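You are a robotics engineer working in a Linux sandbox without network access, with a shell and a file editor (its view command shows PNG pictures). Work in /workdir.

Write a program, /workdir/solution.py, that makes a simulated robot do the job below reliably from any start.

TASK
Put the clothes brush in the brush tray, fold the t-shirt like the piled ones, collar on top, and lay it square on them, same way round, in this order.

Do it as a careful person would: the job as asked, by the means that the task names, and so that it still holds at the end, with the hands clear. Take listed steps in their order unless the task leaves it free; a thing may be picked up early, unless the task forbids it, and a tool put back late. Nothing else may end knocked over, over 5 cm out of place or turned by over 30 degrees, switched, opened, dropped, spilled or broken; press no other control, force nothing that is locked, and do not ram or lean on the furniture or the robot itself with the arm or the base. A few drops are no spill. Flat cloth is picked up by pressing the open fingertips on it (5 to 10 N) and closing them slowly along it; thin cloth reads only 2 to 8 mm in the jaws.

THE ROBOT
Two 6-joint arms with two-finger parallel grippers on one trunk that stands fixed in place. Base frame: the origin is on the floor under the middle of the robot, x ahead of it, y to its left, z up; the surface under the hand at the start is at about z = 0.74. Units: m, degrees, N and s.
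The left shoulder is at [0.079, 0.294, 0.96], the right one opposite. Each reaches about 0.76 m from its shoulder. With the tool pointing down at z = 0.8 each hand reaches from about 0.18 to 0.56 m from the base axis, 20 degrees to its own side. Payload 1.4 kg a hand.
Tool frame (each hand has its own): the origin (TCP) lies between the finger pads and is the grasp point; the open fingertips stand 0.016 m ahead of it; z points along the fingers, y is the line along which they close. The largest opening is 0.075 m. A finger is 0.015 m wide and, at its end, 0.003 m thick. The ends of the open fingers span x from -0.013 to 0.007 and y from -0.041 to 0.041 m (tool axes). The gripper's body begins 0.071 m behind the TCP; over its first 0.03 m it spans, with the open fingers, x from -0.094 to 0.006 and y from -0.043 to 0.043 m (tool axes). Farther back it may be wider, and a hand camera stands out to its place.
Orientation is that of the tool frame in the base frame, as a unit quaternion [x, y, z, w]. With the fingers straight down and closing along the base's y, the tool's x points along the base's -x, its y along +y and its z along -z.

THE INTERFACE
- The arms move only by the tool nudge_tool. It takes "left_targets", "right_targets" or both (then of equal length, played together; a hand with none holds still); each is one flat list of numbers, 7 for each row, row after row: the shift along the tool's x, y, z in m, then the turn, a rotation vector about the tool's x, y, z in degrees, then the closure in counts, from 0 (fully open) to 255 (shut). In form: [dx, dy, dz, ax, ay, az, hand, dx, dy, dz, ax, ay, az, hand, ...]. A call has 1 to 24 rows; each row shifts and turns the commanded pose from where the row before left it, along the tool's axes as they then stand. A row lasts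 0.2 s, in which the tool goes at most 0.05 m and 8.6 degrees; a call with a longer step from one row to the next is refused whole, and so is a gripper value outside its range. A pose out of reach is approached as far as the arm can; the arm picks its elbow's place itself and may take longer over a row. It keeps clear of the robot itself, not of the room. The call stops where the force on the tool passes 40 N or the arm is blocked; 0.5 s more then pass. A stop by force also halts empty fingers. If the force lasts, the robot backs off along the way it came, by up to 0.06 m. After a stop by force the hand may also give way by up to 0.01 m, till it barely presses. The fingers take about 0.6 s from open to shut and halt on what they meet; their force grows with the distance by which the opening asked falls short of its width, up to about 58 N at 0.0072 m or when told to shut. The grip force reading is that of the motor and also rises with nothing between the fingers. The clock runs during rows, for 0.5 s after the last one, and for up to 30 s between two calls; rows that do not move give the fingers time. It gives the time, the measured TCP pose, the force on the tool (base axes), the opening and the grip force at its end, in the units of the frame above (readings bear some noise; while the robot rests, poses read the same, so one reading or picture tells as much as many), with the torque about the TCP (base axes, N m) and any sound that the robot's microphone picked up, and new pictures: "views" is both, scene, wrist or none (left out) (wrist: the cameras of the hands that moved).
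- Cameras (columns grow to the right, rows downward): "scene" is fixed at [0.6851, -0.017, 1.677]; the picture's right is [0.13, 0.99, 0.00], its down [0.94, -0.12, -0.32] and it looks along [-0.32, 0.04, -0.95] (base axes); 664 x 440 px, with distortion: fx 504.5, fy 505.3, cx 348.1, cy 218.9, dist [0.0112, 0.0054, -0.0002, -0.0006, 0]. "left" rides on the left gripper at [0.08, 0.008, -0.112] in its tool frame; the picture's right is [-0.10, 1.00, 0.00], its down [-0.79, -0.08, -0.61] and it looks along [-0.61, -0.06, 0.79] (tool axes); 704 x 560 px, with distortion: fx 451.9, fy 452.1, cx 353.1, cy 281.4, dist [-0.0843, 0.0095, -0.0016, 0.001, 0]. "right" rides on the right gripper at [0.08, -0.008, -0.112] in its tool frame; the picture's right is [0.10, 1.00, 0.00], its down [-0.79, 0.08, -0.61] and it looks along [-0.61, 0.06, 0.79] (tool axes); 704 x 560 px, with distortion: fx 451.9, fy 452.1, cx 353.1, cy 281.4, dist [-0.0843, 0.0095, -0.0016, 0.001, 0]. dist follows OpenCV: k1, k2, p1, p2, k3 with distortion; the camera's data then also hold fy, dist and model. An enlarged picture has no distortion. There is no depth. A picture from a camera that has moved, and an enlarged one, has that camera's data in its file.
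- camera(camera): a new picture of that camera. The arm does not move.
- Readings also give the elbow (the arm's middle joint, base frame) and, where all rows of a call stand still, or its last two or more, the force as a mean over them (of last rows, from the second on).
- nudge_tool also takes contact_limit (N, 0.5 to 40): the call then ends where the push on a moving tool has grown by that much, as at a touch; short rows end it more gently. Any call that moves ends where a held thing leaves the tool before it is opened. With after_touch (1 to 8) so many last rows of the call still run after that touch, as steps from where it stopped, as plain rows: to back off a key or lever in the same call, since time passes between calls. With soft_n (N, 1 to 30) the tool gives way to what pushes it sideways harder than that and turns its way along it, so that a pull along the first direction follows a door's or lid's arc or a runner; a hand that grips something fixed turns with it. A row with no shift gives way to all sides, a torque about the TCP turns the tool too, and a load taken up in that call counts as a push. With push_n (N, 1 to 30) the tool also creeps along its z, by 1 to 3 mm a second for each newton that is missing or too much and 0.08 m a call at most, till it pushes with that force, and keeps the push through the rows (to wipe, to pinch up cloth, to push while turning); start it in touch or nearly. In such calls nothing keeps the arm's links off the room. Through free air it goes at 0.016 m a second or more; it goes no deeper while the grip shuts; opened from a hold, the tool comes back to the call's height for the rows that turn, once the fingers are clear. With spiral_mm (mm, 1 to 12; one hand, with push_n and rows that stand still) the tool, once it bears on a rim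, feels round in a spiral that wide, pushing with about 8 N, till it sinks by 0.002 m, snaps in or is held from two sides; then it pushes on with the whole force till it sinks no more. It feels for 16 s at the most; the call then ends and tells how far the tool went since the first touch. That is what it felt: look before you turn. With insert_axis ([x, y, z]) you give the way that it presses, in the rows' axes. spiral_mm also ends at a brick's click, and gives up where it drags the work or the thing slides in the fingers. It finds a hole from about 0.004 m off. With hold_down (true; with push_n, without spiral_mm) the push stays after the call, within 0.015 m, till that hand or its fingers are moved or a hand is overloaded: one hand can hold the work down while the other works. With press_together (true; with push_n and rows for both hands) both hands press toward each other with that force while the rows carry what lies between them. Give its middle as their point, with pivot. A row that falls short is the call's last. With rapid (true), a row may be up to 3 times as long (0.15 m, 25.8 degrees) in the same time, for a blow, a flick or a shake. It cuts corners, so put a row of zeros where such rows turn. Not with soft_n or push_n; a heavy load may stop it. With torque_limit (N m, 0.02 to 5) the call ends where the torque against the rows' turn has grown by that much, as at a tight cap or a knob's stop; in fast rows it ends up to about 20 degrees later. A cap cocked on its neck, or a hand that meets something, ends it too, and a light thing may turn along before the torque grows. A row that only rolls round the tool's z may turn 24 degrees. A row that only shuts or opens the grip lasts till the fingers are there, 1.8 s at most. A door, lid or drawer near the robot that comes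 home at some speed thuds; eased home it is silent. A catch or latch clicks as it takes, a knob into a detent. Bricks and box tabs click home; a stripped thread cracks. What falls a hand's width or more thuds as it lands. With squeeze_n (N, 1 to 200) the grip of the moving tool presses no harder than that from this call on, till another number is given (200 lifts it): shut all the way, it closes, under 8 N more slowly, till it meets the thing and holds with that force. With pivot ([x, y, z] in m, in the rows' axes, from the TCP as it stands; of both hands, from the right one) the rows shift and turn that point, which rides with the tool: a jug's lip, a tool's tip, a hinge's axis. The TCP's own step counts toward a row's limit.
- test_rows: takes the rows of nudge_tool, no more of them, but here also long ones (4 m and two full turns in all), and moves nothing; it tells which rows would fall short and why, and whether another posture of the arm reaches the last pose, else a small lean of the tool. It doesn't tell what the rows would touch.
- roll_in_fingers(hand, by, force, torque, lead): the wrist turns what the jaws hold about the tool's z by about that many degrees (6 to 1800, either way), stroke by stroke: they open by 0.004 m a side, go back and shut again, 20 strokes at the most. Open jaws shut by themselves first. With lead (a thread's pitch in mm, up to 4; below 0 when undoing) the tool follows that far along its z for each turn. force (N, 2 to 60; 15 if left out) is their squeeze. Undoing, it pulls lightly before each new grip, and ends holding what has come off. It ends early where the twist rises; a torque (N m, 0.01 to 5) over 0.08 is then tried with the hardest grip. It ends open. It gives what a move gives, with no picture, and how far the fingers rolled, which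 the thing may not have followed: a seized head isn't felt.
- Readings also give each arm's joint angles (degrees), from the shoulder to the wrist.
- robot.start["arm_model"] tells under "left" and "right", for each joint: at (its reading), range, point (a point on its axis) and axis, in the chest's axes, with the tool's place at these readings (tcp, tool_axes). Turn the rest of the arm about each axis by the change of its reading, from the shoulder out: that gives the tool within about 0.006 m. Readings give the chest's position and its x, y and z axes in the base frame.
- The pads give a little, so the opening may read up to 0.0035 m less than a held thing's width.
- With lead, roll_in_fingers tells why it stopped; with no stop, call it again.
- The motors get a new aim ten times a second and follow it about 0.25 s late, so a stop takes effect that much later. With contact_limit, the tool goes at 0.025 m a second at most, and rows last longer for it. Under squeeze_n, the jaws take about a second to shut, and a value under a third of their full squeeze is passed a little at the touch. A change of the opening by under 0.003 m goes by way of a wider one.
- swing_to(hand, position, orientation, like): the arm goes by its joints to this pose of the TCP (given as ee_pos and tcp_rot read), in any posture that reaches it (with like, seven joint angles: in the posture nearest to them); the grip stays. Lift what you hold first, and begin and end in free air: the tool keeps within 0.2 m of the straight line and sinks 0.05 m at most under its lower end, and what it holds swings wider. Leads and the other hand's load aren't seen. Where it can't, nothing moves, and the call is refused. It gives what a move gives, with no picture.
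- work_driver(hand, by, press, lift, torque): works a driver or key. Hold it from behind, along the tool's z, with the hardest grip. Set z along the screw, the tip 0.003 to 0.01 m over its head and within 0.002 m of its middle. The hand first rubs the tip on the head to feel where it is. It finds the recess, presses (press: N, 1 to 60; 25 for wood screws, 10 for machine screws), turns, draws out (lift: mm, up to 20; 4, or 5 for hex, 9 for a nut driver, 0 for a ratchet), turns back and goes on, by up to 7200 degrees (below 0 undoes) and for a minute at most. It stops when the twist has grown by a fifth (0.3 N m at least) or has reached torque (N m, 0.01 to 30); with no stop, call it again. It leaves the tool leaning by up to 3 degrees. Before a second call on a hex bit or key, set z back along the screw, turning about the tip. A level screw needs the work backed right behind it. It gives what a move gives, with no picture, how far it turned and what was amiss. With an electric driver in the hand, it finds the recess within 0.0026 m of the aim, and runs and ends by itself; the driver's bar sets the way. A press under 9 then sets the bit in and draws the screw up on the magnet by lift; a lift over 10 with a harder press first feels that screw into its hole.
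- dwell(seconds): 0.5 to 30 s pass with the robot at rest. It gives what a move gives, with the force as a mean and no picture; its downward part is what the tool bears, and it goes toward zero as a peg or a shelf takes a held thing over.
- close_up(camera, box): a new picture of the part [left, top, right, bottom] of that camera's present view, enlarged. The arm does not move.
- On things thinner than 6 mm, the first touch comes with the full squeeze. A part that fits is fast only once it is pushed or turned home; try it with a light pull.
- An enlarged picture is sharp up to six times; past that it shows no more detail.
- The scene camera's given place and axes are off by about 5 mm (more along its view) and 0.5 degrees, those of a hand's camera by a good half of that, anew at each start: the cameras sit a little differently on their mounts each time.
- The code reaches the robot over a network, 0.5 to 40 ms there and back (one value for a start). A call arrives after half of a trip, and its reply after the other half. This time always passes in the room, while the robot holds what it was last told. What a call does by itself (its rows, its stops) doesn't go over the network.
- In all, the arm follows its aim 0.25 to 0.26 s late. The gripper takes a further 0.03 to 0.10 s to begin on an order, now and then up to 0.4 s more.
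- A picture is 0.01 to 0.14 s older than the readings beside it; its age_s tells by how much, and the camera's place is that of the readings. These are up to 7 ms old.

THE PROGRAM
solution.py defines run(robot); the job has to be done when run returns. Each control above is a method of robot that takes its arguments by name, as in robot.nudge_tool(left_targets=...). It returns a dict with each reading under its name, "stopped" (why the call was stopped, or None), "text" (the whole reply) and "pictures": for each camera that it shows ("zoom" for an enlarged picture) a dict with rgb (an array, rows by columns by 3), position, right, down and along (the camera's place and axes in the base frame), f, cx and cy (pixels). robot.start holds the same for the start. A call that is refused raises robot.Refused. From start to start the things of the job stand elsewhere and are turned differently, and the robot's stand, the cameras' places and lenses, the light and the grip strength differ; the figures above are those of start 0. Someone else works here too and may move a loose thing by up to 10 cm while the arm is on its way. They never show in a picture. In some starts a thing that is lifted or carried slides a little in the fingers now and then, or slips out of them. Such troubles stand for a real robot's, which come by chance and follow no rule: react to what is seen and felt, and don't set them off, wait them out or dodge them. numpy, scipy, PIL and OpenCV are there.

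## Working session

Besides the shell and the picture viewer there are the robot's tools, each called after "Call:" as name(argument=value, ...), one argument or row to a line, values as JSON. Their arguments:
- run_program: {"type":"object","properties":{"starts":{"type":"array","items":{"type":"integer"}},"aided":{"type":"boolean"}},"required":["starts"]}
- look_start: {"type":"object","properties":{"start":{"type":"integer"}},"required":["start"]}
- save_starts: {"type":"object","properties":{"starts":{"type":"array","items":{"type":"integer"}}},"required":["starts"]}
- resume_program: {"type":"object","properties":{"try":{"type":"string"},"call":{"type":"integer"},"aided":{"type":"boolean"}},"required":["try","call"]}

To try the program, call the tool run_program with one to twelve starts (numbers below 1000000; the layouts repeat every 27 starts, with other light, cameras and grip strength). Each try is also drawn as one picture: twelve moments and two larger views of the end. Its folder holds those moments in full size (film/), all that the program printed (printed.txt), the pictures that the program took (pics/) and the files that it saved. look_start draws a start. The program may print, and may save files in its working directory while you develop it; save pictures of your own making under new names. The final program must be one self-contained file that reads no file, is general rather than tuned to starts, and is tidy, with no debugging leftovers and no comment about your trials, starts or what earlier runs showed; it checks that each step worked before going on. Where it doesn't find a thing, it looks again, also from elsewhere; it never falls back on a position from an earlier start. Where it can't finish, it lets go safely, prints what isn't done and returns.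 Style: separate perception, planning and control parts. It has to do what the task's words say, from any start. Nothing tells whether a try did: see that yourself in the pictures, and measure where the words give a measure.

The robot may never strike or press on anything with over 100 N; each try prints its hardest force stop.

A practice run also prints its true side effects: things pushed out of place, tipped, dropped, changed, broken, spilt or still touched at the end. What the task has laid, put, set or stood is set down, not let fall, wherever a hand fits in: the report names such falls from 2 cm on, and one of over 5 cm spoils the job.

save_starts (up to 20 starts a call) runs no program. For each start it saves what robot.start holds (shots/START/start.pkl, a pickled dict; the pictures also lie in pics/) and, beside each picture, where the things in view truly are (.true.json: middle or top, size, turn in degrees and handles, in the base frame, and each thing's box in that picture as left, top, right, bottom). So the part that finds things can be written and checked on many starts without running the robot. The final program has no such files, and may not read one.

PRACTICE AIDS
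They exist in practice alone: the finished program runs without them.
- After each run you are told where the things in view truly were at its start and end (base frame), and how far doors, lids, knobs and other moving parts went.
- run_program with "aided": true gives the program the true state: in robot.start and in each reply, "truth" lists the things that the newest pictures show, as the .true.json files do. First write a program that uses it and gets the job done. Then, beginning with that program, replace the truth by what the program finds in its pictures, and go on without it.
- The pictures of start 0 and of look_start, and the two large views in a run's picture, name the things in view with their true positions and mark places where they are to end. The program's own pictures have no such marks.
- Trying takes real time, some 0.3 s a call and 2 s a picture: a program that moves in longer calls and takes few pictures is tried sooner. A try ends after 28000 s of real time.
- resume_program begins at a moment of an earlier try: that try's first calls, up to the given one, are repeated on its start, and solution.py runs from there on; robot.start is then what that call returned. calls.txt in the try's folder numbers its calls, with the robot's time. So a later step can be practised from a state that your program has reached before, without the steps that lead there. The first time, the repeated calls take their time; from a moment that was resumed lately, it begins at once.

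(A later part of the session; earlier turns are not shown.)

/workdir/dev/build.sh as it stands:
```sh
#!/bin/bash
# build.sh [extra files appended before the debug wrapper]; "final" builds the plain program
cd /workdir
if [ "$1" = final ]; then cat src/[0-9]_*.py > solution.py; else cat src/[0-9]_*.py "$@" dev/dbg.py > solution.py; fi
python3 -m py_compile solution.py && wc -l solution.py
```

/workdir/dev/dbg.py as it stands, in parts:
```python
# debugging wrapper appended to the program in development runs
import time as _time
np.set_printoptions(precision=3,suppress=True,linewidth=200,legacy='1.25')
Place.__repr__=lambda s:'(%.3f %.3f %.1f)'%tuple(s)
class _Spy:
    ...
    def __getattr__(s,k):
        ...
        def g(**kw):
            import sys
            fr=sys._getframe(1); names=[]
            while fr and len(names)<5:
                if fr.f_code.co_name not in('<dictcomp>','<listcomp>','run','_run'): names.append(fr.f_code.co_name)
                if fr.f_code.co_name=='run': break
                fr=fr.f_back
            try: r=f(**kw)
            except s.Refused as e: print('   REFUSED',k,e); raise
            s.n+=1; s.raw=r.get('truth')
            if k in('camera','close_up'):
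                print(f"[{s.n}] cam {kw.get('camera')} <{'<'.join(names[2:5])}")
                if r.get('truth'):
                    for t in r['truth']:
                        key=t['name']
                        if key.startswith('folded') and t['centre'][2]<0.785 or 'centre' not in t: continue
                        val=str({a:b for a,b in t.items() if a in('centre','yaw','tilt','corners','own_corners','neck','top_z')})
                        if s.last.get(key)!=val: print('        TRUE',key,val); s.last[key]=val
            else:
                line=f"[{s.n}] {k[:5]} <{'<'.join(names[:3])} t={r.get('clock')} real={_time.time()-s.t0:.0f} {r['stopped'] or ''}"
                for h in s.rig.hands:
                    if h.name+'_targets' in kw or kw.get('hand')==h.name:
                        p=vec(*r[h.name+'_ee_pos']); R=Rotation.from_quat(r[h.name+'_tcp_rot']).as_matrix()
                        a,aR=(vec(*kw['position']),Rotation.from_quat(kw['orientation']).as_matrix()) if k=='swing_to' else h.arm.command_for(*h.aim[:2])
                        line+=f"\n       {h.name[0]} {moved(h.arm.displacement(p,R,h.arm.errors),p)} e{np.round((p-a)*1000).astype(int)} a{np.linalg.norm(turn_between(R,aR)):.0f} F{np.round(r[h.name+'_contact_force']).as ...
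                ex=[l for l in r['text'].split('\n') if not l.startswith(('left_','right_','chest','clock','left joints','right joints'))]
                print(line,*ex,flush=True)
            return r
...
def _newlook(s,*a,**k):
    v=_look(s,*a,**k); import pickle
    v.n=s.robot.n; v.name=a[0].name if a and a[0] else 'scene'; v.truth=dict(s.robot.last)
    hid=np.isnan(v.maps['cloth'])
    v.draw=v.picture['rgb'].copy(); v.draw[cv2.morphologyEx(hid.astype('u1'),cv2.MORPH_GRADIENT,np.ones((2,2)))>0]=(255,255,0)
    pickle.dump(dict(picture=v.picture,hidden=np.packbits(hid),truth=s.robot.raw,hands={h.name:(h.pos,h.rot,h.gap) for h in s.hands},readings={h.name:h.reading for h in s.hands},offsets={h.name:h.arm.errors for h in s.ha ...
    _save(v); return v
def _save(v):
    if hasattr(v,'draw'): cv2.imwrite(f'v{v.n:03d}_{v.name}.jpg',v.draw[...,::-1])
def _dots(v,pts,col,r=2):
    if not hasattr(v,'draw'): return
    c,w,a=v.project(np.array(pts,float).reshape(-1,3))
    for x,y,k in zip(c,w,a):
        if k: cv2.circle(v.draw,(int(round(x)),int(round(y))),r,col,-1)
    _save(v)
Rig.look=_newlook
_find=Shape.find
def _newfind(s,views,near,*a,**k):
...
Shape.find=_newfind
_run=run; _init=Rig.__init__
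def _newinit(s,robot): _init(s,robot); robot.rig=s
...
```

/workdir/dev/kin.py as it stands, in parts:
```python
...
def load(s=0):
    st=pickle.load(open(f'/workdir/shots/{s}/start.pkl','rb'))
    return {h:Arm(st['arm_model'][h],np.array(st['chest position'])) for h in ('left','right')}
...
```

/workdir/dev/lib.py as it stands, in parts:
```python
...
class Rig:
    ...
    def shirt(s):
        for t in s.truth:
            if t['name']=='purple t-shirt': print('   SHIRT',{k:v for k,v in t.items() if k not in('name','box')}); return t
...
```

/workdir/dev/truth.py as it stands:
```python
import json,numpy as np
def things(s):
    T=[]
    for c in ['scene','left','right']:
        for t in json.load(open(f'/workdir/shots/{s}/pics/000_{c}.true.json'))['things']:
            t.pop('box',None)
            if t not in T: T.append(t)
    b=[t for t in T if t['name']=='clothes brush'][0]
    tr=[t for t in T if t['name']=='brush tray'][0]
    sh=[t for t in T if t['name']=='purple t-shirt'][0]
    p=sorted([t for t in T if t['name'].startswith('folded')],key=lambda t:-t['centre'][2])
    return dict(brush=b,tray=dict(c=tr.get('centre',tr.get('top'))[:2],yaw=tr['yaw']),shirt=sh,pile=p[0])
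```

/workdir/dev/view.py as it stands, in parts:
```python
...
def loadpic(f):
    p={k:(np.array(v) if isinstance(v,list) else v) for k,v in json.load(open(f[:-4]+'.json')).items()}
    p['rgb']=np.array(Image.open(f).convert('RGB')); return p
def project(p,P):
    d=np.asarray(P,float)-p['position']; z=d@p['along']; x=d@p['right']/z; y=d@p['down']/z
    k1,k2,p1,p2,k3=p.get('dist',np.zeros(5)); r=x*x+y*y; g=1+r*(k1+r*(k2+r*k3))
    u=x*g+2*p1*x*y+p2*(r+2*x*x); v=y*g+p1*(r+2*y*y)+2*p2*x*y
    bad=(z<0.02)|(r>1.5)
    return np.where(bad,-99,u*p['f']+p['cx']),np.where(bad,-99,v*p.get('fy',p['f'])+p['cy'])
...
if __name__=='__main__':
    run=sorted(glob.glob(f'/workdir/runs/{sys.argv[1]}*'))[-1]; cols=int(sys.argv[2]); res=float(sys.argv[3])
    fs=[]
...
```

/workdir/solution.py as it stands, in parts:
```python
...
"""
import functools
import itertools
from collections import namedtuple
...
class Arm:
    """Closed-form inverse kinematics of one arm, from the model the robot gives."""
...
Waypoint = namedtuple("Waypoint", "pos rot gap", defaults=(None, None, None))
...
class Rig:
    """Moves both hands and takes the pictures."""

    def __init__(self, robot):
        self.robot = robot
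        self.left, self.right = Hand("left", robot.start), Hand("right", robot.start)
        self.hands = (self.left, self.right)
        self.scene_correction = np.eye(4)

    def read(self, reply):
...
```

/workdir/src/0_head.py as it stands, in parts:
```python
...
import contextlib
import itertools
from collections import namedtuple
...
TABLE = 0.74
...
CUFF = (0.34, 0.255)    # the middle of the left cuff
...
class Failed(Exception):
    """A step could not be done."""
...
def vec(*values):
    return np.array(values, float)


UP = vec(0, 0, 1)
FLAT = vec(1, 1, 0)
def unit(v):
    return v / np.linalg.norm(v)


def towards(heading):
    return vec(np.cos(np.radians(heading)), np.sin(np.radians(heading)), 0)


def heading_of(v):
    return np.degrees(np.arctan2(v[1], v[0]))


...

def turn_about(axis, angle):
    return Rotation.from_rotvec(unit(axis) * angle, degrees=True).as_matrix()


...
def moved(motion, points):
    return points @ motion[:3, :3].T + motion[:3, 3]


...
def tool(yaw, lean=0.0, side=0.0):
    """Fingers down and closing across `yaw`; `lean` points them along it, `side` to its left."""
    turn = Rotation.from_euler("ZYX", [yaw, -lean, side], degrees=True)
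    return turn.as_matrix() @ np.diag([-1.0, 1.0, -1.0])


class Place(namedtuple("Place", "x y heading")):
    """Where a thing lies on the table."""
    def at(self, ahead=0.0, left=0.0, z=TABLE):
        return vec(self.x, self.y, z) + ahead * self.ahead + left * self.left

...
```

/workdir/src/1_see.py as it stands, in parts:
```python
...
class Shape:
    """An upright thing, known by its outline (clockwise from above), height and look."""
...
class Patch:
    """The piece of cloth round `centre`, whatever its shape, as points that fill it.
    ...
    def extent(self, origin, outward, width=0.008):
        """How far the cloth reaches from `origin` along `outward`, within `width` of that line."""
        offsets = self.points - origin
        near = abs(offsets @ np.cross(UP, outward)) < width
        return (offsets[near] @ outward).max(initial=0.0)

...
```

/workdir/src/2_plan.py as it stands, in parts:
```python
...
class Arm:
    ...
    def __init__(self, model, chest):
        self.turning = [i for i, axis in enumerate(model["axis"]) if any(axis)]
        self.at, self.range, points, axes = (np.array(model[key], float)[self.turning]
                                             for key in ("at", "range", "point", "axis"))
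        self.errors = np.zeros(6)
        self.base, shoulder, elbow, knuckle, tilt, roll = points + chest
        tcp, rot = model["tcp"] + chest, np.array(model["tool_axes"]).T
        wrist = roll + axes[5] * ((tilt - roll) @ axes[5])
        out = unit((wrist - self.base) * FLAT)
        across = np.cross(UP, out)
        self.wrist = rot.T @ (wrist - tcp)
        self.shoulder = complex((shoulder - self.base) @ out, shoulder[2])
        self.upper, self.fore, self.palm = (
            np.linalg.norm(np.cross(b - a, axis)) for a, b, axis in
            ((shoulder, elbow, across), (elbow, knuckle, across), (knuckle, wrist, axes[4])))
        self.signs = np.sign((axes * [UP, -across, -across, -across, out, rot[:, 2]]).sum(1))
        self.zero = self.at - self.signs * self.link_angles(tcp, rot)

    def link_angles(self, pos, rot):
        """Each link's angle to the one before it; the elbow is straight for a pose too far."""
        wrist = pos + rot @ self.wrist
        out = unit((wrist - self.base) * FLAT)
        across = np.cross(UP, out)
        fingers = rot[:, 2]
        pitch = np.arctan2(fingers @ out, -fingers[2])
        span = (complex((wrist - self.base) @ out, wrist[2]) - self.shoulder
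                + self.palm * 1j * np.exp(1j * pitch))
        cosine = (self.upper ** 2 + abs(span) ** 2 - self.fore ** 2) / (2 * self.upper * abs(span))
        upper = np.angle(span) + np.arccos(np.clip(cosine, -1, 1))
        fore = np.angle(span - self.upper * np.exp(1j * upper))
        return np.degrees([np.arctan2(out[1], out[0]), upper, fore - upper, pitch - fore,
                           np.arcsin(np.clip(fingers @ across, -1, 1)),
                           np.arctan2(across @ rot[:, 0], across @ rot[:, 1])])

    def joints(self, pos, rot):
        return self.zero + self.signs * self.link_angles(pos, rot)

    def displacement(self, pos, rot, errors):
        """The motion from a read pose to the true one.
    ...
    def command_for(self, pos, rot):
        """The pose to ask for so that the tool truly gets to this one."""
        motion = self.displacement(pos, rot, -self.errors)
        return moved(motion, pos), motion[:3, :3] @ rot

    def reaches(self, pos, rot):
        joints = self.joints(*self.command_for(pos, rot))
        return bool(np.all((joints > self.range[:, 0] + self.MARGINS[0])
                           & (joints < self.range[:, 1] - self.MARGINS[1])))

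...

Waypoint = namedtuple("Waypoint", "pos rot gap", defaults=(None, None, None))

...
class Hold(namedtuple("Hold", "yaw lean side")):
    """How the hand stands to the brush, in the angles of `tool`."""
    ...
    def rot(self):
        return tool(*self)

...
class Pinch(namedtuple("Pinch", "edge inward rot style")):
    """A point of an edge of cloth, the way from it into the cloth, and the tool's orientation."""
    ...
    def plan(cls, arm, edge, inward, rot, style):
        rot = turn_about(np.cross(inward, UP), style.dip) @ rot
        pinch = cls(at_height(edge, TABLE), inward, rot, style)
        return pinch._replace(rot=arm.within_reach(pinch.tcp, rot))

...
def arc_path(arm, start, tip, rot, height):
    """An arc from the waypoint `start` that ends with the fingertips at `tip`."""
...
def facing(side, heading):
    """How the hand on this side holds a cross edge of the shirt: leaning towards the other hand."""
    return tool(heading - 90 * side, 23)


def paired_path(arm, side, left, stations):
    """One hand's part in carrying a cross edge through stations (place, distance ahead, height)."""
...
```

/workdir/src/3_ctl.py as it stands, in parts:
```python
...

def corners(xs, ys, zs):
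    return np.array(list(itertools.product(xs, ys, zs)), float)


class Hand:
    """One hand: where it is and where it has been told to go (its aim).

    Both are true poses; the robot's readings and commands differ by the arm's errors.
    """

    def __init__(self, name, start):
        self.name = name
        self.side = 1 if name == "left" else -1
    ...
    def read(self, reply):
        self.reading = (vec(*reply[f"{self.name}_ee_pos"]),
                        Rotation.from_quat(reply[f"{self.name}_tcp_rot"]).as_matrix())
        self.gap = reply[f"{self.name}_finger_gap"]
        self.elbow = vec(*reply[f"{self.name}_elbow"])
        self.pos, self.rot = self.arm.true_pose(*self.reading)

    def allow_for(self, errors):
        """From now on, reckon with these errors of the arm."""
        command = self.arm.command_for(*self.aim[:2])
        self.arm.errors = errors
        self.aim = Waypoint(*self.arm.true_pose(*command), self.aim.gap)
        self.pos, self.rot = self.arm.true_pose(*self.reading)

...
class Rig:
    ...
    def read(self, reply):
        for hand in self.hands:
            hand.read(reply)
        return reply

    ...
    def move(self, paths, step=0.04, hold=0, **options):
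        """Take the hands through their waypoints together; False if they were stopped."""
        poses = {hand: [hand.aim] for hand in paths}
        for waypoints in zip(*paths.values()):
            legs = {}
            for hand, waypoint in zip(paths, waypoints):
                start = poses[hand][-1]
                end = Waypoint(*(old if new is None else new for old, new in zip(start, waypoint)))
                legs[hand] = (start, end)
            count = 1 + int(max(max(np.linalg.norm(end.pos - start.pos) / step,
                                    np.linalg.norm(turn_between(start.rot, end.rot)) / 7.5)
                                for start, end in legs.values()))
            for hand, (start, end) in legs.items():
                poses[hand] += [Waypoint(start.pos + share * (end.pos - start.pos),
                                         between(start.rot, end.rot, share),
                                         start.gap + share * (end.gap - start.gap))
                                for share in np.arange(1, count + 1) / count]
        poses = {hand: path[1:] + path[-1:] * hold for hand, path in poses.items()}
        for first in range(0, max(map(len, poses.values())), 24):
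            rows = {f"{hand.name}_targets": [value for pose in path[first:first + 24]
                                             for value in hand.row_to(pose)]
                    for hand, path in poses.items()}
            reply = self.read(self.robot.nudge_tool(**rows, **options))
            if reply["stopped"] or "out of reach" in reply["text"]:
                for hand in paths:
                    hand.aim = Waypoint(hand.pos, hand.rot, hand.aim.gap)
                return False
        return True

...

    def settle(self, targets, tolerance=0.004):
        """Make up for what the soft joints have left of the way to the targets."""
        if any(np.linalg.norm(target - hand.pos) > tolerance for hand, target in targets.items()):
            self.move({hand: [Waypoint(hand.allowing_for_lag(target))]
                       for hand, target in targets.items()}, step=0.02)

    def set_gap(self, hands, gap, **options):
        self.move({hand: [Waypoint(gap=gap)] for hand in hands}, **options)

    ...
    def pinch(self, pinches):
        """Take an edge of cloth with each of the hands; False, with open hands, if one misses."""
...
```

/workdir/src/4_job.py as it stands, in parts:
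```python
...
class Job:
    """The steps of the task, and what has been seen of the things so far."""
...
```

```bash
cd /workdir; python3 - <<'E'
s=open('src/3_ctl.py').read()
s=s.replace('''            if reply["stopped"] or "out of reach" in reply["text"]:''','''            if reply["stopped"] or any(np.linalg.norm(hand.pos - hand.aim.pos) > 0.05
                                       for hand in paths):''')
a=s.index('    def settle'); b=s.index('    def set_gap')
s=s[:a]+s[b:]
open('src/3_ctl.py','w').write(s)
s=open('dev/dbg.py').read()
s=s.replace("corr=(a[0].correction if a and a[0] else s.scene_correction)","corr=(a[0].arm.displacement(*a[0].reading,a[0].arm.errors) if a and a[0] else s.scene_correction)")
a=s.index('_find=Shape.find'); b=s.index('_run=run')
s=s[:a]+'''_fit=Shape.fit
def _newfit(s,view,near,*a,**k):
    p,q=_fit(s,view,near,*a,**k); name=[n for n,o in globals().items() if o is s]
    print('     fit',*name,near,'->',p,'%.2f'%q)
    _dots(view,[p.at(w.real,w.imag,s.top) for w in s.points],(0,255,0),1)
    return p,q
Shape.fit=_newfit
_pinit=Patch.__init__
def _newpinit(s,views,centre):
    _pinit(s,views,centre); print('     patch',len(s.points),'unseen',len(s.unseen))
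    if len(s.points): _dots(views[-1],s.points[cv2.convexHull(np.float32(s.points[:,:2]),returnPoints=False)[:,0]],(0,255,255),1)
Patch.__init__=_newpinit
def _wrap(owner,name,show):
    f=getattr(owner,name) if not isinstance(owner,dict) else owner[name]
    def g(*a,**k):
        r=f(*a,**k); print('     ',name,show(r,*a)); return r
    if isinstance(owner,dict): owner[name]=g
    else: setattr(owner,name,g)
def _showsharp(r,rig,hand,pinch):
    v=rig.lastview; z=pinch.style.thickness/2*UP; al=np.linspace(-.016,.016,5)[:,None]*np.cross(UP,pinch.inward)
    _dots(v,pinch.edge+al+z,(255,0,0)); _dots(v,r.edge+al+z,(0,255,0))
    return '%s edge %s moved %.0f mm, hold %s'%(hand.name,r.edge,(r.edge-pinch.edge)@pinch.inward*1e3,np.round(Hold.of(r.rot)))
_wrap(Rig,'sharpen',_showsharp)
_wrap(globals(),'calibrate',lambda r,*a:r)
_wrap(Patch,'rectangle',lambda r,*a:'%s %.3f x %.3f'%r)
_wrap(Job,'measure_strip',lambda r,j:'%s L %s R %s'%(j.shirt,*[[int(1e3*r.extent(j.shirt.at(u),s*j.shirt.left)) for u in (0.01,0.04,0.08,0.15,0.25,0.35,0.44)] for s in (1,-1)]))
'''+s[b:]
s=s.replace("    _save(v); return v","    _save(v); s.lastview=v; return v")
s=s.replace("if fr.f_code.co_name not in('<dictcomp>','<listcomp>','run','_run')","if fr.f_code.co_name not in('<dictcomp>','<listcomp>','run','_run','g','move','_newlook','look')").replace("names[2:5]","names[:3]")
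s=s.replace("('centre','yaw','tilt','corners','own_corners','neck','top_z')","('centre','yaw','tilt','corners','neck','top_z')")
open('dev/dbg.py','w').write(s)
E
cat > /tmp/r.py <<'E'
exec(open('/workdir/dev/off.py').read())
st=pickle.load(open('/workdir/shots/0/start.pkl','rb'))
A={n:Arm(st['arm_model'][n],vec(*st['chest position'])) for n in ('left','right')}
H=lambda R:np.round(Hold.of(R)).astype(int)
print(H(tool(30,20,10)))
seen=set()
for s in range(27):
    t=things(s); oc=np.array(t['shirt']['own_corners']); sh=Place(*np.round((oc[0]+oc[1])[:2]/2,2),0)
    if sh in seen: continue
    seen.add(sh); out=[]
    for side in (-1,1):
        yaw=side*30; p=Pinch.plan(A['left'],sh.at(CUFF[0],side*CUFF[1]),towards(yaw-side*90),tool(yaw,20),CUFF_PINCH)
        path=arc_path(A['left'],Waypoint(p.tcp,p.rot),sh.at(0.365,0,TABLE+0.022),tool(-yaw,25),0.09)
        out+=[H(p.rot),H(path[2].rot),H(path[-1].rot)]
    print(s,sh,*out)
    for n,side in (('left',1),('right',-1)):
        p=Pinch.plan(A[n],sh.at(0,side*0.09),sh.ahead,facing(side,0),HEM_PINCH); lift=0.255-sh.x; neck=lift+0.29
        print('     hem',n,H(p.rot),*[H(w.rot) for w in paired_path(A[n],side,side*0.085,[(sh,lift,1.04),(sh,lift+0.085,0.895),(sh,neck-0.015,0.795)])])
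for pile in (Place(0.33,-0.33,0),Place(0.385,-0.25,0),Place(0.33,-0.2,0)):
    for n,side in (('left',1),('right',-1)):
        print(pile,n,*[H(w.rot) for w in paired_path(A[n],side,side*0.08,[(pile,0.12,1.07),(pile,0.055,0.975),(pile,-0.024,0.905),(pile,-0.089,0.84)])])
E
python3 /tmp/r.py
```

```text
[30 20 10]
0 (0.210 0.240 0.0) [-31  23   2] [ 0 24  1] [30 25  0] [31 20 -2] [ 1 23 -2] [-30  25   0]
     hem left [-89  23  11] [-99  18  25] [-90  23   0] [-90  23   0]
     hem right [ 94  23 -11] [92 31 -4] [90 23  0] [101  38 -22]
1 (0.210 0.190 0.0) [-30  32   1] [ 0 29 -1] [30 25  0] [31 20 -2] [ 1 23 -2] [-30  25   0]
     hem left [-115   11   76] [-97  24  16] [-90  23   0] [-90  23   0]
     hem right [ 94  23 -11] [90 23  0] [90 23  0] [ 98  34 -16]
4 (0.260 0.190 0.0) [-30  41   1] [ 1 33 -2] [31 27 -2] [31 20 -2] [ 1 23 -2] [-30  25   0]
     hem left [-94  23  11] [-97  24  16] [-90  23   0] [-90  23   0]
     hem right [ 94  23 -11] [90 23  0] [90 23  0] [ 98  34 -16]
6 (0.210 0.140 0.0) [-29  38  -1] [ 1 31 -3] [30 25  0] [31 20 -2] [ 1 23 -2] [-30  25   0]
     hem left [-109   23   11] [-93  25   6] [-90  23   0] [-90  23   0]
     hem right [ 94  23 -11] [90 23  0] [90 23  0] [94 28 -8]
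(0.330 -0.330 0.0) left [-127   56   54] [-103   47   22] [-94  37   8] [-91  29   2]
(0.330 -0.330 0.0) right [ 98  15 -24] [86 22 -3] [80 23  0] [68 23  0]
(0.385 -0.250 0.0) left [-119   48   47] [-101   40   20] [-92  28   4] [-90  23   0]
(0.385 -0.250 0.0) right [ 99  19 -25] [91 23 -3] [90 23  0] [90 23  0]
(0.330 -0.200 0.0) left [-105   43   27] [-93  30   6] [-90  23   0] [-90  23   0]
(0.330 -0.200 0.0) right [ 98  23 -20] [90 23  0] [90 23  0] [90 23  0]
```

```bash
cd /workdir; python3 - <<'E'
s=open('src/2_plan.py').read()
a=s.index('    def link_angles'); b=s.index('    def joints')
s=s[:a]+'''    def link_angles(self, pos, rot):
        """Each link's angle to the one before it; the elbow is straight for a pose too far."""
        wrist = pos + rot @ self.wrist - self.base
        out = unit(wrist * FLAT)
        x, y, z = np.moveaxis((np.cross(UP, out)[..., None] * rot).sum(-2), -1, 0)
        pitch = np.arctan2((rot[..., 2] * out).sum(-1), -rot[..., 2, 2])
        span = ((wrist * out).sum(-1) + 1j * wrist[..., 2] - self.shoulder
                + self.palm * 1j * np.exp(1j * pitch))
        cosine = (self.upper ** 2 + abs(span) ** 2 - self.fore ** 2) / (2 * self.upper * abs(span))
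        upper = np.angle(span) + np.arccos(np.clip(cosine, -1, 1))
        fore = np.angle(span - self.upper * np.exp(1j * upper))
        return np.degrees(np.stack([np.arctan2(out[..., 1], out[..., 0]), upper, fore - upper,
                                    pitch - fore, np.arcsin(z.clip(-1, 1)), np.arctan2(x, y)], -1))

'''+s[b:]
s=s.replace("self.shoulder = complex((shoulder - self.base) @ out, shoulder[2])","self.shoulder = complex((shoulder - self.base) @ out, shoulder[2] - self.base[2])")
a=s.index('    def reaches'); b=s.index('Waypoint = ')
s=s[:a]+'''    def allows(self, joints):
        return np.all((joints > self.range[:, 0] + self.MARGINS[0])
                      & (joints < self.range[:, 1] - self.MARGINS[1]), axis=-1)

    def reaches(self, pos, rot):
        return self.allows(self.joints(*self.command_for(pos, rot)))

    def azimuth(self, pos):
        return heading_of(pos - self.base)

    def within_reach(self, pos, rot):
        """The orientation nearest to `rot` that the arm can take at `pos`."""
        if self.reaches(pos, rot):
            return rot
        turns, tilts = deviations()
        options = turns @ rot @ tilts
        motion = self.displacement(pos, rot, -self.errors)
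        possible = self.allows(self.joints(moved(motion, pos), motion[:3, :3] @ options))
        if not possible.any():
            raise Failed(f"the place {np.round(pos, 2)} is out of reach")
        return options[possible.argmax()]


@functools.cache
def deviations():
    """Turns about the vertical and tilts of the tool; those that spoil a grasp least come first."""
    angles = corners(range(-40, 41, 5), range(-60, 61, 3), range(-48, 49, 3))
    angles = angles[np.argsort(angles ** 2 @ (2, 1, 3))]
    return (Rotation.from_rotvec(angles[:, :1] * UP, degrees=True).as_matrix(),
            Rotation.from_euler("YX", angles[:, 1:], degrees=True).as_matrix())


'''+s[b:]
open('src/2_plan.py','w').write(s)
s=open('src/3_ctl.py').read()
a=s.index('def corners'); b=s.index('class Hand')
c=s[a:b]; s=s[:a]+s[b:]
open('src/3_ctl.py','w').write(s)
s=open('src/0_head.py').read()
s=s.replace('def turn_about',c+'def turn_about').replace('import itertools','import functools\nimport itertools')
s=s.replace("    return v / np.linalg.norm(v)","    return v / np.linalg.norm(v, axis=-1, keepdims=True)")
open('src/0_head.py','w').write(s)
E
time python3 /tmp/r.py
```

```text
[30 20 10]
0 (0.210 0.240 0.0) [-31  23   2] [-1 24  1] [30 25  0] [31 20 -2] [ 1 23 -2] [-30  25   0]
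     hem left [-93  17  10] [-80  14  12] [-90  23   0] [-90  23   0]
     hem right [ 94  23 -11] [90 32  0] [90 23  0] [85 47 -9]
1 (0.210 0.190 0.0) [-31  32   2] [ 0 29  0] [30 25  0] [31 20 -2] [ 1 23 -2] [-30  25   0]
     hem left [-94  23   8] [-90  23  12] [-90  23   0] [-90  23   0]
     hem right [ 94  23 -11] [90 23  0] [90 23  0] [90 41 -6]
4 (0.260 0.190 0.0) [-32  41   3] [ 1 33 -1] [30 28  0] [31 20 -2] [ 1 23 -2] [-30  25   0]
     hem left [-94  23  11] [-90  23  12] [-90  23   0] [-90  23   0]
     hem right [ 94  23 -11] [90 23  0] [90 23  0] [90 41 -6]
6 (0.210 0.140 0.0) [-32  38   3] [ 0 32 -1] [30 25  0] [31 20 -2] [ 1 23 -2] [-30  25   0]
     hem left [-94  23   8] [-85  23   3] [-90  23   0] [-90  23   0]
     hem right [ 94  23 -11] [90 23  0] [90 23  0] [85 32 -3]
(0.330 -0.330 0.0) left [-80  71   9] [-85  53   3] [-90  38   3] [-90  29   0]
(0.330 -0.330 0.0) right [ 85  11 -18] [90 17 -3] [85 20  0] [85 11  0]
(0.385 -0.250 0.0) left [-80  68   6] [-90  47   6] [-90  29   3] [-90  23   0]
(0.385 -0.250 0.0) right [ 75  29 -15] [90 23 -3] [90 23  0] [90 23  0]
(0.330 -0.200 0.0) left [-85  53   6] [-90  32   0] [-90  23   0] [-90  23   0]
(0.330 -0.200 0.0) right [ 80  23 -12] [90 23  0] [90 23  0] [90 23  0]
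real	0m0.887s
user	0m0.929s
sys	0m0.133s
```

```bash
cd /workdir; dev/build.sh; python3 -m pyflakes solution.py 2>/dev/null | head
```

```text
1250 solution.py
```

Call:
run_program(
  starts=[0,4,13],
  aided=true,
)

```text
start 0: the program crashed; ended at 14 s after 18 calls; force stops 0; side effects: none; picture: runs/025_start0/film.png
truly, at the start (base frame, m): clothes brush middle [0.47, 0.14, 0.761], turned -25.0 degrees; brush tray top [0.613, -0.196, 0.744], turned -108.0 degrees; purple t-shirt middle [0.469, 0.24, 0.742], its own corners (two of the hem, then the upper outer ends) [[0.209, 0.058, 0.742], [0.209, 0.422, 0.743], [0.596, 0.515, 0.743], [0.596, -0.035, 0.743]], the middle of its top edge [0.693, 0.24, 0.742], 100% lying open; folded purple t-shirt middle [0.334, -0.216, 0.792], turned -90.0 degrees; folded purple t-shirt middle [0.334, -0.214, 0.771], turned -89.0 degrees; folded purple t-shirt middle [0.337, -0.222, 0.75], turned -91.0 degrees; brush tray middle [0.613, -0.196, 0.752], turned -108.0 degrees
truly, at the end (base frame, m): clothes brush middle [0.47, 0.14, 0.761], turned -25.0 degrees; brush tray top [0.613, -0.196, 0.744], turned -108.0 degrees; purple t-shirt middle [0.469, 0.24, 0.742], its own corners (two of the hem, then the upper outer ends) [[0.209, 0.058, 0.742], [0.209, 0.422, 0.743], [0.596, 0.515, 0.743], [0.596, -0.035, 0.743]], the middle of its top edge [0.693, 0.24, 0.742], 100% lying open; folded purple t-shirt middle [0.334, -0.216, 0.792], turned -90.0 degrees; folded purple t-shirt middle [0.334, -0.214, 0.771], turned -89.0 degrees; folded purple t-shirt middle [0.337, -0.222, 0.75], turned -91.0 degrees
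208 0.247 0.0) 0.97
[4] cam scene <calibrate<survey
[5] swing <fly<calibrate<survey t=4.4 real=9 
       l [0.408 0.446 0.921] e[ 0 -1  1] a1 F[-3 -2  0] gap 0.0753
[6] cam left <calibrate<survey
[7] swing <fly<calibrate<survey t=5.7 real=12 
       l [0.449 0.165 0.921] e[ 1 -2  1] a1 F[-6  2 -1] gap 0.0753
[8] cam left <calibrate<survey
        TRUE brush tray {'centre': [0.613, -0.196, 0.752], 'yaw': -108.0, 'tilt': 0}
[9] swing <fly<calibrate<survey t=7.0 real=17 
       l [0.305 0.379 0.92 ] e[-3  2  0] a4 F[2 0 0] gap 0.0753
[10] cam left <calibrate<survey
[11] swing <fly<park<calibrate t=8.3 real=22 
       l [0.238 0.539 0.95 ] e[-2 -1  0] a4 F[-3 -3 -1] gap 0.0753
[12] swing <fly<calibrate<survey t=10.3 real=24 
       r [0.309 0.099 0.922] e[1 2 2] a1 F[-6 -7 -2] gap 0.075
[13] cam right <calibrate<survey
[14] swing <fly<calibrate<survey t=11.3 real=29 
       r [ 0.385 -0.016  0.918] e[-3 -3 -2] a4 F[5 4 1] gap 0.075
[15] cam right <calibrate<survey
[16] swing <fly<calibrate<survey t=12.5 real=33 
       r [ 0.565 -0.118  0.921] e[-3 -5  1] a4 F[-8 -3 -2] gap 0.075
[17] cam right <calibrate<survey
[18] swing <fly<park<calibrate t=14.0 real=37 
       r [ 0.24  -0.539  0.95 ] e[0 1 0] a2 F[ 2 -3  1] gap 0.075
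Traceback (most recent call last):
  File "solution.py", line 1250, in run
    def run(robot): _run(_Spy(robot))
                    ~~~~^^^^^^^^^^^^^
  File "solution.py", line 1160, in run
    job.survey()
    ~~~~~~~~~~^^
  File "solution.py", line 887, in survey
    self.calibrate()
    ~~~~~~~~~~~~~~^^
  File "solution.py", line 905, in calibrate
    errors = calibrate(shots, self.shirt, 2 * HAND_SPREADS + SCENE_SPREADS)
  File "solution.py", line 1236, in g
    r=f(*a,**k); print('     ',name,show(r,*a)); return r
  File "solution.py", line 360, in calibrate
    motion = shot.correction(errors)
  File "solution.py", line 897, in <lambda>
    shots = [Shot(view, lambda errors: rigid(errors[12:15], eye, errors[15:]))]
                                       ~~~~~^^^^^^^^^^^^^^^^^^^^^^^^^^^^^^^^^
  File "solution.py", line 92, in rigid
    motion[:3, 3] = pivot - motion[:3, :3] @ pivot + shift
                    ~~~~~~~~~~~~~~~~~~~~~~~~~~~~~~~^~~~~~~
ValueError: operands could not be broadcast together with shapes (3,) (6,)

start 4: the program crashed; ended at 15 s after 18 calls; force stops 0; side effects: none; picture: runs/025_start4/film.png
truly, at the start (base frame, m): clothes brush middle [0.52, 0.09, 0.761], turned -25.0 degrees; brush tray top [0.721, -0.203, 0.744], turned -82.0 degrees; purple t-shirt middle [0.519, 0.19, 0.742], its own corners (two of the hem, then the upper outer ends) [[0.259, 0.008, 0.742], [0.259, 0.372, 0.743], [0.646, 0.465, 0.743], [0.646, -0.085, 0.743]], the middle of its top edge [0.743, 0.19, 0.742], 100% lying open; folded purple t-shirt middle [0.378, -0.247, 0.792], turned -90.0 degrees; folded purple t-shirt middle [0.378, -0.246, 0.771], turned -88.0 degrees; folded purple t-shirt middle [0.382, -0.253, 0.75],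 turned -91.0 degrees
truly, at the end (base frame, m): clothes brush middle [0.52, 0.09, 0.761], turned -25.0 degrees; brush tray top [0.721, -0.203, 0.744], turned -82.0 degrees; purple t-shirt middle [0.519, 0.19, 0.742], its own corners (two of the hem, then the upper outer ends) [[0.259, 0.008, 0.742], [0.259, 0.372, 0.743], [0.646, 0.465, 0.743], [0.646, -0.085, 0.743]], the middle of its top edge [0.743, 0.19, 0.742], 100% lying open; folded purple t-shirt middle [0.378, -0.247, 0.792], turned -90.0 degrees; folded purple t-shirt middle [0.378, -0.246, 0.771], turned -88.0 degrees; folded purple t-shirt middle [0.382, -0.253, 0.75], turned -91.0 degrees
 0.190 0.0) 0.86
[4] cam scene <calibrate<survey
[5] swing <fly<calibrate<survey t=4.8 real=9 
       l [0.474 0.389 0.921] e[ 4 -1  1] a2 F[-5 -2 -1] gap 0.0749
[6] cam left <calibrate<survey
[7] swing <fly<calibrate<survey t=6.1 real=13 
       l [0.513 0.107 0.92 ] e[ 3 -3  0] a1 F[-7  2 -2] gap 0.0749
[8] cam left <calibrate<survey
        TRUE brush tray {'centre': [0.721, -0.203, 0.752], 'yaw': -82.0, 'tilt': 0}
[9] swing <fly<calibrate<survey t=7.6 real=17 
       l [0.367 0.323 0.921] e[-3  3  1] a3 F[ 4 -1  0] gap 0.0749
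[10] cam left <calibrate<survey
[11] swing <fly<park<calibrate t=9.0 real=20 
       l [0.238 0.539 0.948] e[-2 -1 -2] a3 F[-1  0 -2] gap 0.0749
[12] swing <fly<calibrate<survey t=10.9 real=23 
       r [0.371 0.041 0.921] e[1 1 1] a1 F[-6 -6 -2] gap 0.0749
[13] cam right <calibrate<survey
[14] swing <fly<calibrate<survey t=12.0 real=27 
       r [ 0.449 -0.072  0.918] e[-2 -2 -2] a4 F[7 4 1] gap 0.0749
[15] cam right <calibrate<survey
[16] swing <fly<calibrate<survey t=13.2 real=30 
       r [ 0.626 -0.176  0.919] e[-4 -6 -1] a4 F[2 0 2] gap 0.0749
[17] cam right <calibrate<survey
[18] swing <fly<park<calibrate t=14.8 real=34 
       r [ 0.241 -0.54   0.95 ] e[1 0 0] a2 F[ 2 -3  1] gap 0.0749
Traceback (most recent call last):
  File "solution.py", line 1250, in run
    def run(robot): _run(_Spy(robot))
                    ~~~~^^^^^^^^^^^^^
  File "solution.py", line 1160, in run
    job.survey()
    ~~~~~~~~~~^^
  File "solution.py", line 887, in survey
    self.calibrate()
    ~~~~~~~~~~~~~~^^
  File "solution.py", line 905, in calibrate
    errors = calibrate(shots, self.shirt, 2 * HAND_SPREADS + SCENE_SPREADS)
  File "solution.py", line 1236, in g
    r=f(*a,**k); print('     ',name,show(r,*a)); return r
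  File "solution.py", line 360, in calibrate
    motion = shot.correction(errors)
  File "solution.py", line 897, in <lambda>
    shots = [Shot(view, lambda errors: rigid(errors[12:15], eye, errors[15:]))]
                                       ~~~~~^^^^^^^^^^^^^^^^^^^^^^^^^^^^^^^^^
  File "solution.py", line 92, in rigid
    motion[:3, 3] = pivot - motion[:3, :3] @ pivot + shift
                    ~~~~~~~~~~~~~~~~~~~~~~~~~~~~~~~^~~~~~~
ValueError: operands could not be broadcast together with shapes (3,) (6,)

start 13: the program crashed; ended at 15 s after 18 calls; force stops 0; side effects: none; picture: runs/025_start13/film.png
truly, at the start (base frame, m): clothes brush middle [0.47, 0.04, 0.761], turned -25.0 degrees; brush tray top [0.586, -0.294, 0.744], turned -65.0 degrees; purple t-shirt middle [0.469, 0.14, 0.742], its own corners (two of the hem, then the upper outer ends) [[0.209, -0.042, 0.742], [0.209, 0.322, 0.743], [0.596, 0.415, 0.743], [0.596, -0.135, 0.743]], the middle of its top edge [0.693, 0.14, 0.742], 100% lying open; folded purple t-shirt middle [0.327, -0.315, 0.792], turned -89.0 degrees; folded purple t-shirt middle [0.328, -0.314, 0.771], turned -88.0 degrees; folded purple t-shirt middle [0.331, -0.321, 0.75], turned -91.0 degrees; brush tray middle [0.586, -0.294, 0.752], turned -65.0 degrees
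truly, at the end (base frame, m): clothes brush middle [0.47, 0.04, 0.761], turned -25.0 degrees; brush tray top [0.586, -0.294, 0.744], turned -65.0 degrees; purple t-shirt middle [0.469, 0.14, 0.742], its own corners (two of the hem, then the upper outer ends) [[0.209, -0.042, 0.742], [0.209, 0.322, 0.743], [0.596, 0.415, 0.743], [0.596, -0.135, 0.743]], the middle of its top edge [0.693, 0.14, 0.742], 100% lying open; folded purple t-shirt middle [0.327, -0.315, 0.792], turned -89.0 degrees; folded purple t-shirt middle [0.328, -0.314, 0.771], turned -88.0 degrees; folded purple t-shirt middle [0.331, -0.321, 0.75], turned -91.0 degrees
 0.140 0.0) 0.96
[4] cam scene <calibrate<survey
[5] swing <fly<calibrate<survey t=4.7 real=9 
       l [0.398 0.339 0.92 ] e[-2 -1  0] a2 F[-5 -1 -1] gap 0.0747
[6] cam left <calibrate<survey
[7] swing <fly<calibrate<survey t=5.9 real=13 
       l [0.444 0.057 0.921] e[ 4 -4  1] a2 F[-5  3 -1] gap 0.0747
[8] cam left <calibrate<survey
        TRUE brush tray {'centre': [0.586, -0.294, 0.752], 'yaw': -65.0, 'tilt': 0}
[9] swing <fly<calibrate<survey t=7.4 real=16 
       l [0.295 0.272 0.921] e[-5  2  1] a3 F[3 0 0] gap 0.0747
[10] cam left <calibrate<survey
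[11] swing <fly<park<calibrate t=8.9 real=19 
       l [0.24 0.54 0.95] e[0 0 0] a2 F[-1 -2 -2] gap 0.0747
[12] swing <fly<calibrate<survey t=10.8 real=23 
       r [ 0.301 -0.009  0.92 ] e[1 0 0] a1 F[-2 -3 -1] gap 0.0749
[13] cam right <calibrate<survey
[14] swing <fly<calibrate<survey t=11.9 real=26 
       r [ 0.379 -0.121  0.919] e[-2 -1 -1] a4 F[6 2 1] gap 0.0749
[15] cam right <calibrate<survey
[16] swing <fly<calibrate<survey t=13.3 real=30 
       r [ 0.563 -0.222  0.922] e[ 3 -2  2] a3 F[-4 -2 -1] gap 0.0749
[17] cam right <calibrate<survey
[18] swing <fly<park<calibrate t=14.8 real=34 
       r [ 0.238 -0.537  0.95 ] e[-2  3  0] a2 F[ 2 -3  1] gap 0.0749
Traceback (most recent call last):
  File "solution.py", line 1250, in run
    def run(robot): _run(_Spy(robot))
                    ~~~~^^^^^^^^^^^^^
  File "solution.py", line 1160, in run
    job.survey()
    ~~~~~~~~~~^^
  File "solution.py", line 887, in survey
    self.calibrate()
    ~~~~~~~~~~~~~~^^
  File "solution.py", line 905, in calibrate
    errors = calibrate(shots, self.shirt, 2 * HAND_SPREADS + SCENE_SPREADS)
  File "solution.py", line 1236, in g
    r=f(*a,**k); print('     ',name,show(r,*a)); return r
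  File "solution.py", line 360, in calibrate
    motion = shot.correction(errors)
  File "solution.py", line 897, in <lambda>
    shots = [Shot(view, lambda errors: rigid(errors[12:15], eye, errors[15:]))]
                                       ~~~~~^^^^^^^^^^^^^^^^^^^^^^^^^^^^^^^^^
  File "solution.py", line 92, in rigid
    motion[:3, 3] = pivot - motion[:3, :3] @ pivot + shift
                    ~~~~~~~~~~~~~~~~~~~~~~~~~~~~~~~^~~~~~~
ValueError: operands could not be broadcast together with shapes (3,) (6,)
```

```bash
cd /workdir; sed -i 's/errors\[15:\]))/errors[15:18]))/' src/4_job.py
python3 - <<'E'
s=open('dev/dbg.py').read()
s=s.replace("import time as _time\n","""import time as _time, pickle as _pickle, builtins as _b, traceback as _tb
_log=open('log.txt','w')
def print(*a,**k): _b.print(*a,file=_log,flush=True)
""")
a=s.index('def run(robot): _run')
s=s[:a]+'''def _checkpoint(name):
    f=getattr(Job,name)
    def g(job,*a,**k):
        n=job.rig.robot.n; print('=====',name,[x for x in a if isinstance(x,int)],'after call',n)
        state=dict({k:tuple(v) for k,v in vars(job).items() if isinstance(v,Place)},corr=job.rig.scene_correction,hands={h.name:(h.arm.errors,tuple(h.aim)) for h in job.rig.hands},n=n,model=job.rig.robot.start['arm_model'])
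        _pickle.dump(state,open(f'state{n}.pkl','wb'))
        return f(job,*a,**k)
    setattr(Job,name,g)
for _n in ('stow_brush','fold_sleeve','tuck_sides','fold_hem','stack_shirt','lay_packet','square_up'):
    if hasattr(Job,_n): _checkpoint(_n)
def _resume(robot,folder,n):
    st=_pickle.load(open(f'/workdir/runs/{folder}/state{n}.pkl','rb')); robot.n=n
    robot.start=dict(robot.start); robot.start.setdefault('arm_model',st['model']); robot.start.setdefault('chest position',[0,0,0.9599])
    for h in('left','right'):
        for k,v in (('_ee_pos',[0.24,0.54 if h=='left' else -0.54,0.95]),('_tcp_rot',[0,1,0,0]),('_finger_gap',0.03),('_elbow',[0,0.4 if h=='left' else -0.4,1.2])): robot.start.setdefault(h+k,v)
    job=Job(robot); job.rig.scene_correction=st['corr']
    for k,v in st.items():
        if isinstance(v,tuple): setattr(job,k,Place(*v))
    for h in job.rig.hands: h.allow_for(st['hands'][h.name][0]); h.aim=Waypoint(*st['hands'][h.name][1])
    return job
def run(robot):
    spy=_Spy(robot)
    try: globals().get('experiment',_run)(spy)
    except Exception:
        t=_tb.format_exc(); print(t); _b.print(t[-400:])
    _b.print(*[l for l in open('log.txt') if l.startswith('Not done')])
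'''
open('dev/dbg.py','w').write(s)
E
cat > dev/mock.py <<'E'
import sys,os,pickle,glob; sys.path.insert(0,'/workdir/dev')
import numpy as np, cv2
from scipy.spatial.transform import Rotation as Ro
from view import loadpic,project
R='/workdir/runs/'
pics=[pickle.load(open(R+'025_start0/v003_scene.pkl','rb'))['picture']]+[loadpic(R+f) for f in ('009_start0/pics/017_scene.png','009_start0/pics/026_scene.png','009_start0/pics/035_scene.png','013_start0/pics/046_scene.png','013_start0/pics/056_scene.png','018_start0/pics/068_scene.png','019_start0/pics/084_scene.png','020_start0/pics/086_scene.png','020_start0/pics/098_scene.png')]
flat=pics[0]['rgb'].copy(); flat[:,:215]=pics[3]['rgb'][:,:215]; pics[1]=dict(pics[0],rgb=flat)
c,r=project(pics[0],np.array([0.47,0.14,0.77])); cv2.circle(flat,(int(c),int(r)),45,[int(x) for x in flat[int(r),int(c)+60]],-1)
class Robot:
    class Refused(Exception): pass
    def __init__(s):
        s.start=pickle.load(open('/workdir/shots/0/start.pkl','rb')); s.k=0; s.sq=200
        s.h={n:dict(p=np.array(s.start[n+'_ee_pos']),R=Ro.from_quat(s.start[n+'_tcp_rot']).as_matrix(),g=0.075) for n in('left','right')}; s.held=False
        s.mount={}
        for n,h in s.h.items():
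            p=s.start['pictures'][n]; s.mount[n]=(h['R'].T@(np.array(p['position'])-h['p']),np.array([p[k] for k in('right','down','along')])@h['R'])
    def reply(s):
        r=dict(stopped=None,text='',clock=0)
        for n,h in s.h.items(): r.update({n+'_ee_pos':h['p'],n+'_tcp_rot':Ro.from_matrix(h['R']).as_quat(),n+'_finger_gap':max(h['g'],0.042 if s.sq==20 else 0.003),n+'_elbow':[0.0,0.4 if n=='left' else -0.4,1.2],n+'_contact_force':[0,0,0]})
        return r
    def nudge_tool(s,left_targets=None,right_targets=None,squeeze_n=None,push_n=None,**k):
        s.sq=squeeze_n or s.sq
        for n,t in (('left',left_targets),('right',right_targets)):
            if t is None: continue
            h=s.h[n]; rows=np.reshape(t,(-1,7)); assert 0<len(rows)<=24
            for w in rows:
                assert np.linalg.norm(w[:3])<=0.05 and np.linalg.norm(w[3:6])<=8.6 and 0<=w[6]<=255,w
                h['p']=h['p']+h['R']@w[:3]; h['R']=h['R']@Ro.from_rotvec(w[3:6],degrees=True).as_matrix(); h['g']=0.075*(1-w[6]/255)
        held=any(h['g']==0 for h in s.h.values()) or bool(push_n)
        if s.held and not held: s.k=min(s.k+1,len(pics)-1)
        s.held=held; return s.reply()
    def swing_to(s,hand,position,orientation,like=None):
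        s.h[hand].update(p=np.array(position),R=Ro.from_quat(orientation).as_matrix()); return s.reply()
    def dwell(s,seconds): return s.reply()
    def camera(s,camera):
        sc=pics[s.k]
        if camera=='scene': return dict(pictures=dict(scene=sc))
        h=s.h[camera]; p=dict(s.start['pictures'][camera]); o,A=s.mount[camera]; A=A@h['R'].T; e=h['p']+h['R']@o
        p.update(position=e,right=A[0],down=A[1],along=A[2],dist=np.zeros(5))
        u,v=np.meshgrid(np.arange(704),np.arange(560)); d=np.stack([(u-p['cx'])/p['f'],(v-p['cy'])/p['f'],u*0+1],-1)@A
        z=0.775 if s.k==0 and e[2]<0.96 else 0.742
        P=e+d*((z-e[2])/np.minimum(d[...,2:],-1e-3)); a,b=project({k:np.array(v) if isinstance(v,list) else v for k,v in sc.items()},P)
        p['rgb']=cv2.remap(sc['rgb'],a.astype('f4'),b.astype('f4'),cv2.INTER_LINEAR); return dict(pictures={camera:p})
os.system('rm -rf /tmp/mock; mkdir /tmp/mock'); os.chdir('/tmp/mock')
import runpy; runpy.run_path('/workdir/solution.py')['run'](Robot())
E
dev/build.sh; time python3 dev/mock.py; grep -v "^\[\|^       [lr] " /tmp/mock/log.txt | cut -c1-200
```

```text
1277 solution.py
Not done: folding the t-shirt, laying it square on the pile (the t-shirt was not found).

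     fit SHIRT (0.250 0.200 0.0) -> (0.208 0.247 0.0) 0.97
      calibrate [ 0.221  0.059  0.4    0.001 -0.003 -0.001  0.244  0.138 -0.007 -0.     0.001  0.    -0.044  0.165 -0.026 -0.001  0.001 -0.008]
     fit PILE (0.380 -0.240 0.0) -> (0.339 -0.211 0.6) 0.89
     fit TRAY (0.620 -0.220 90.0) -> (0.611 -0.193 72.6) 1.00
     fit BRUSH (0.480 0.100 0.0) -> (0.471 0.144 -24.5) 0.96
===== stow_brush [] after call 21
     fit BRUSH (0.471 0.144 -24.5) -> (0.463 0.148 -25.8) 0.88
     fit TRAY (0.611 -0.193 72.6) -> (0.611 -0.193 72.6) 1.00
     fit TRAY (0.611 -0.193 72.6) -> (0.614 -0.194 72.5) 1.00
     fit TRAY (0.611 -0.193 72.6) -> (0.614 -0.192 74.2) 0.97
     fit TRAY (0.611 -0.193 72.6) -> (0.614 -0.192 74.1) 0.97
     fit TRAY (0.611 -0.193 72.6) -> (0.611 -0.193 72.6) 1.00
     fit BRUSH (0.520 -0.060 0.0) -> (0.304 -0.207 -21.3) 0.37
     fit BRUSH (0.304 -0.207 -21.3) -> (0.206 -0.212 9.4) 0.44
     fit BRUSH (0.206 -0.212 9.4) -> (0.257 -0.236 -30.3) 0.40
     fit BRUSH (0.257 -0.236 -30.3) -> (0.198 -0.193 -11.6) 0.56
     fit TRAY (0.611 -0.193 72.6) -> (0.612 -0.193 72.6) 1.00
     fit BRUSH (0.520 -0.060 0.0) -> (0.304 -0.207 -21.3) 0.37
     fit BRUSH (0.304 -0.207 -21.3) -> (0.206 -0.212 9.4) 0.44
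     fit BRUSH (0.206 -0.212 9.4) -> (0.257 -0.236 -30.3) 0.40
     fit BRUSH (0.257 -0.236 -30.3) -> (0.198 -0.193 -11.6) 0.56
     fit TRAY (0.612 -0.193 72.6) -> (0.611 -0.193 72.6) 1.00
     fit BRUSH (0.520 -0.060 0.0) -> (0.304 -0.207 -21.3) 0.37
     fit BRUSH (0.304 -0.207 -21.3) -> (0.206 -0.212 9.4) 0.44
     fit BRUSH (0.206 -0.212 9.4) -> (0.257 -0.236 -30.3) 0.40
     fit BRUSH (0.257 -0.236 -30.3) -> (0.198 -0.193 -11.6) 0.56
     fit TRAY (0.611 -0.193 72.6) -> (0.614 -0.194 72.6) 1.00
     fit BRUSH (0.520 -0.060 0.0) -> (0.304 -0.207 -21.3) 0.37
     fit BRUSH (0.304 -0.207 -21.3) -> (0.206 -0.212 9.4) 0.44
     fit BRUSH (0.206 -0.212 9.4) -> (0.180 -0.229 12.2) 0.48
     fit TRAY (0.614 -0.194 72.6) -> (0.614 -0.194 72.6) 1.00
     fit TRAY (0.614 -0.194 72.6) -> (0.614 -0.194 72.4) 1.00
     fit TRAY (0.614 -0.194 72.6) -> (0.617 -0.186 75.4) 0.75
     fit TRAY (0.614 -0.194 72.6) -> (0.616 -0.187 76.2) 0.72
     fit TRAY (0.614 -0.194 72.6) -> (0.613 -0.193 72.4) 0.99
     fit BRUSH (0.520 -0.060 0.0) -> (0.610 -0.184 -83.8) 0.86
===== fold_sleeve [-1] after call 102
     fit SHIRT (0.208 0.247 0.0) -> (0.208 0.231 -0.6) 0.55
      sharpen left edge [ 0.545 -0.028  0.74 ] moved 0 mm, hold [-31.  23.   2.]
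===== fold_sleeve [1] after call 113
     fit SHIRT_LEFT (0.208 0.231 -0.6) -> (0.215 0.154 -0.6) 0.42
      sharpen left edge [0.558 0.405 0.74 ] moved 0 mm, hold [30. 20. -2.]
===== tuck_sides [] after call 124
     patch 10972 unseen 0
      measure_strip (0.211 0.179 -0.6) L [164, 164, 159, 159, 161, 162, 166] R [66, 66, 62, 56, 43, 32, 16]
      sharpen left edge [0.262 0.342 0.74 ] moved 2 mm, hold [ -6. -19.  -2.]
     patch 10417 unseen 0
      measure_strip (0.218 0.204 -0.6) L [146, 137, 135, 133, 134, 138, 142] R [63, 63, 62, 62, 66, 56, 40]
      sharpen left edge [0.258 0.343 0.74 ] moved 2 mm, hold [ -6. -20.  -2.]
     patch 5598 unseen 0
      measure_strip (0.319 0.228 -0.6) L [129, 129, 130, 131, 96, 0, 0] R [77, 77, 79, 79, 41, 0, 0]
      sharpen left edge [0.534 0.36  0.74 ] moved -2 mm, hold [-1. -0. -2.]
     patch 0 unseen 0
     patch 0 unseen 0
     patch 0 unseen 0
     patch 0 unseen 0
Not done: folding the t-shirt, laying it square on the pile (the t-shirt was not found).
real	0m7.128s
user	0m7.239s
sys	0m0.393s
```

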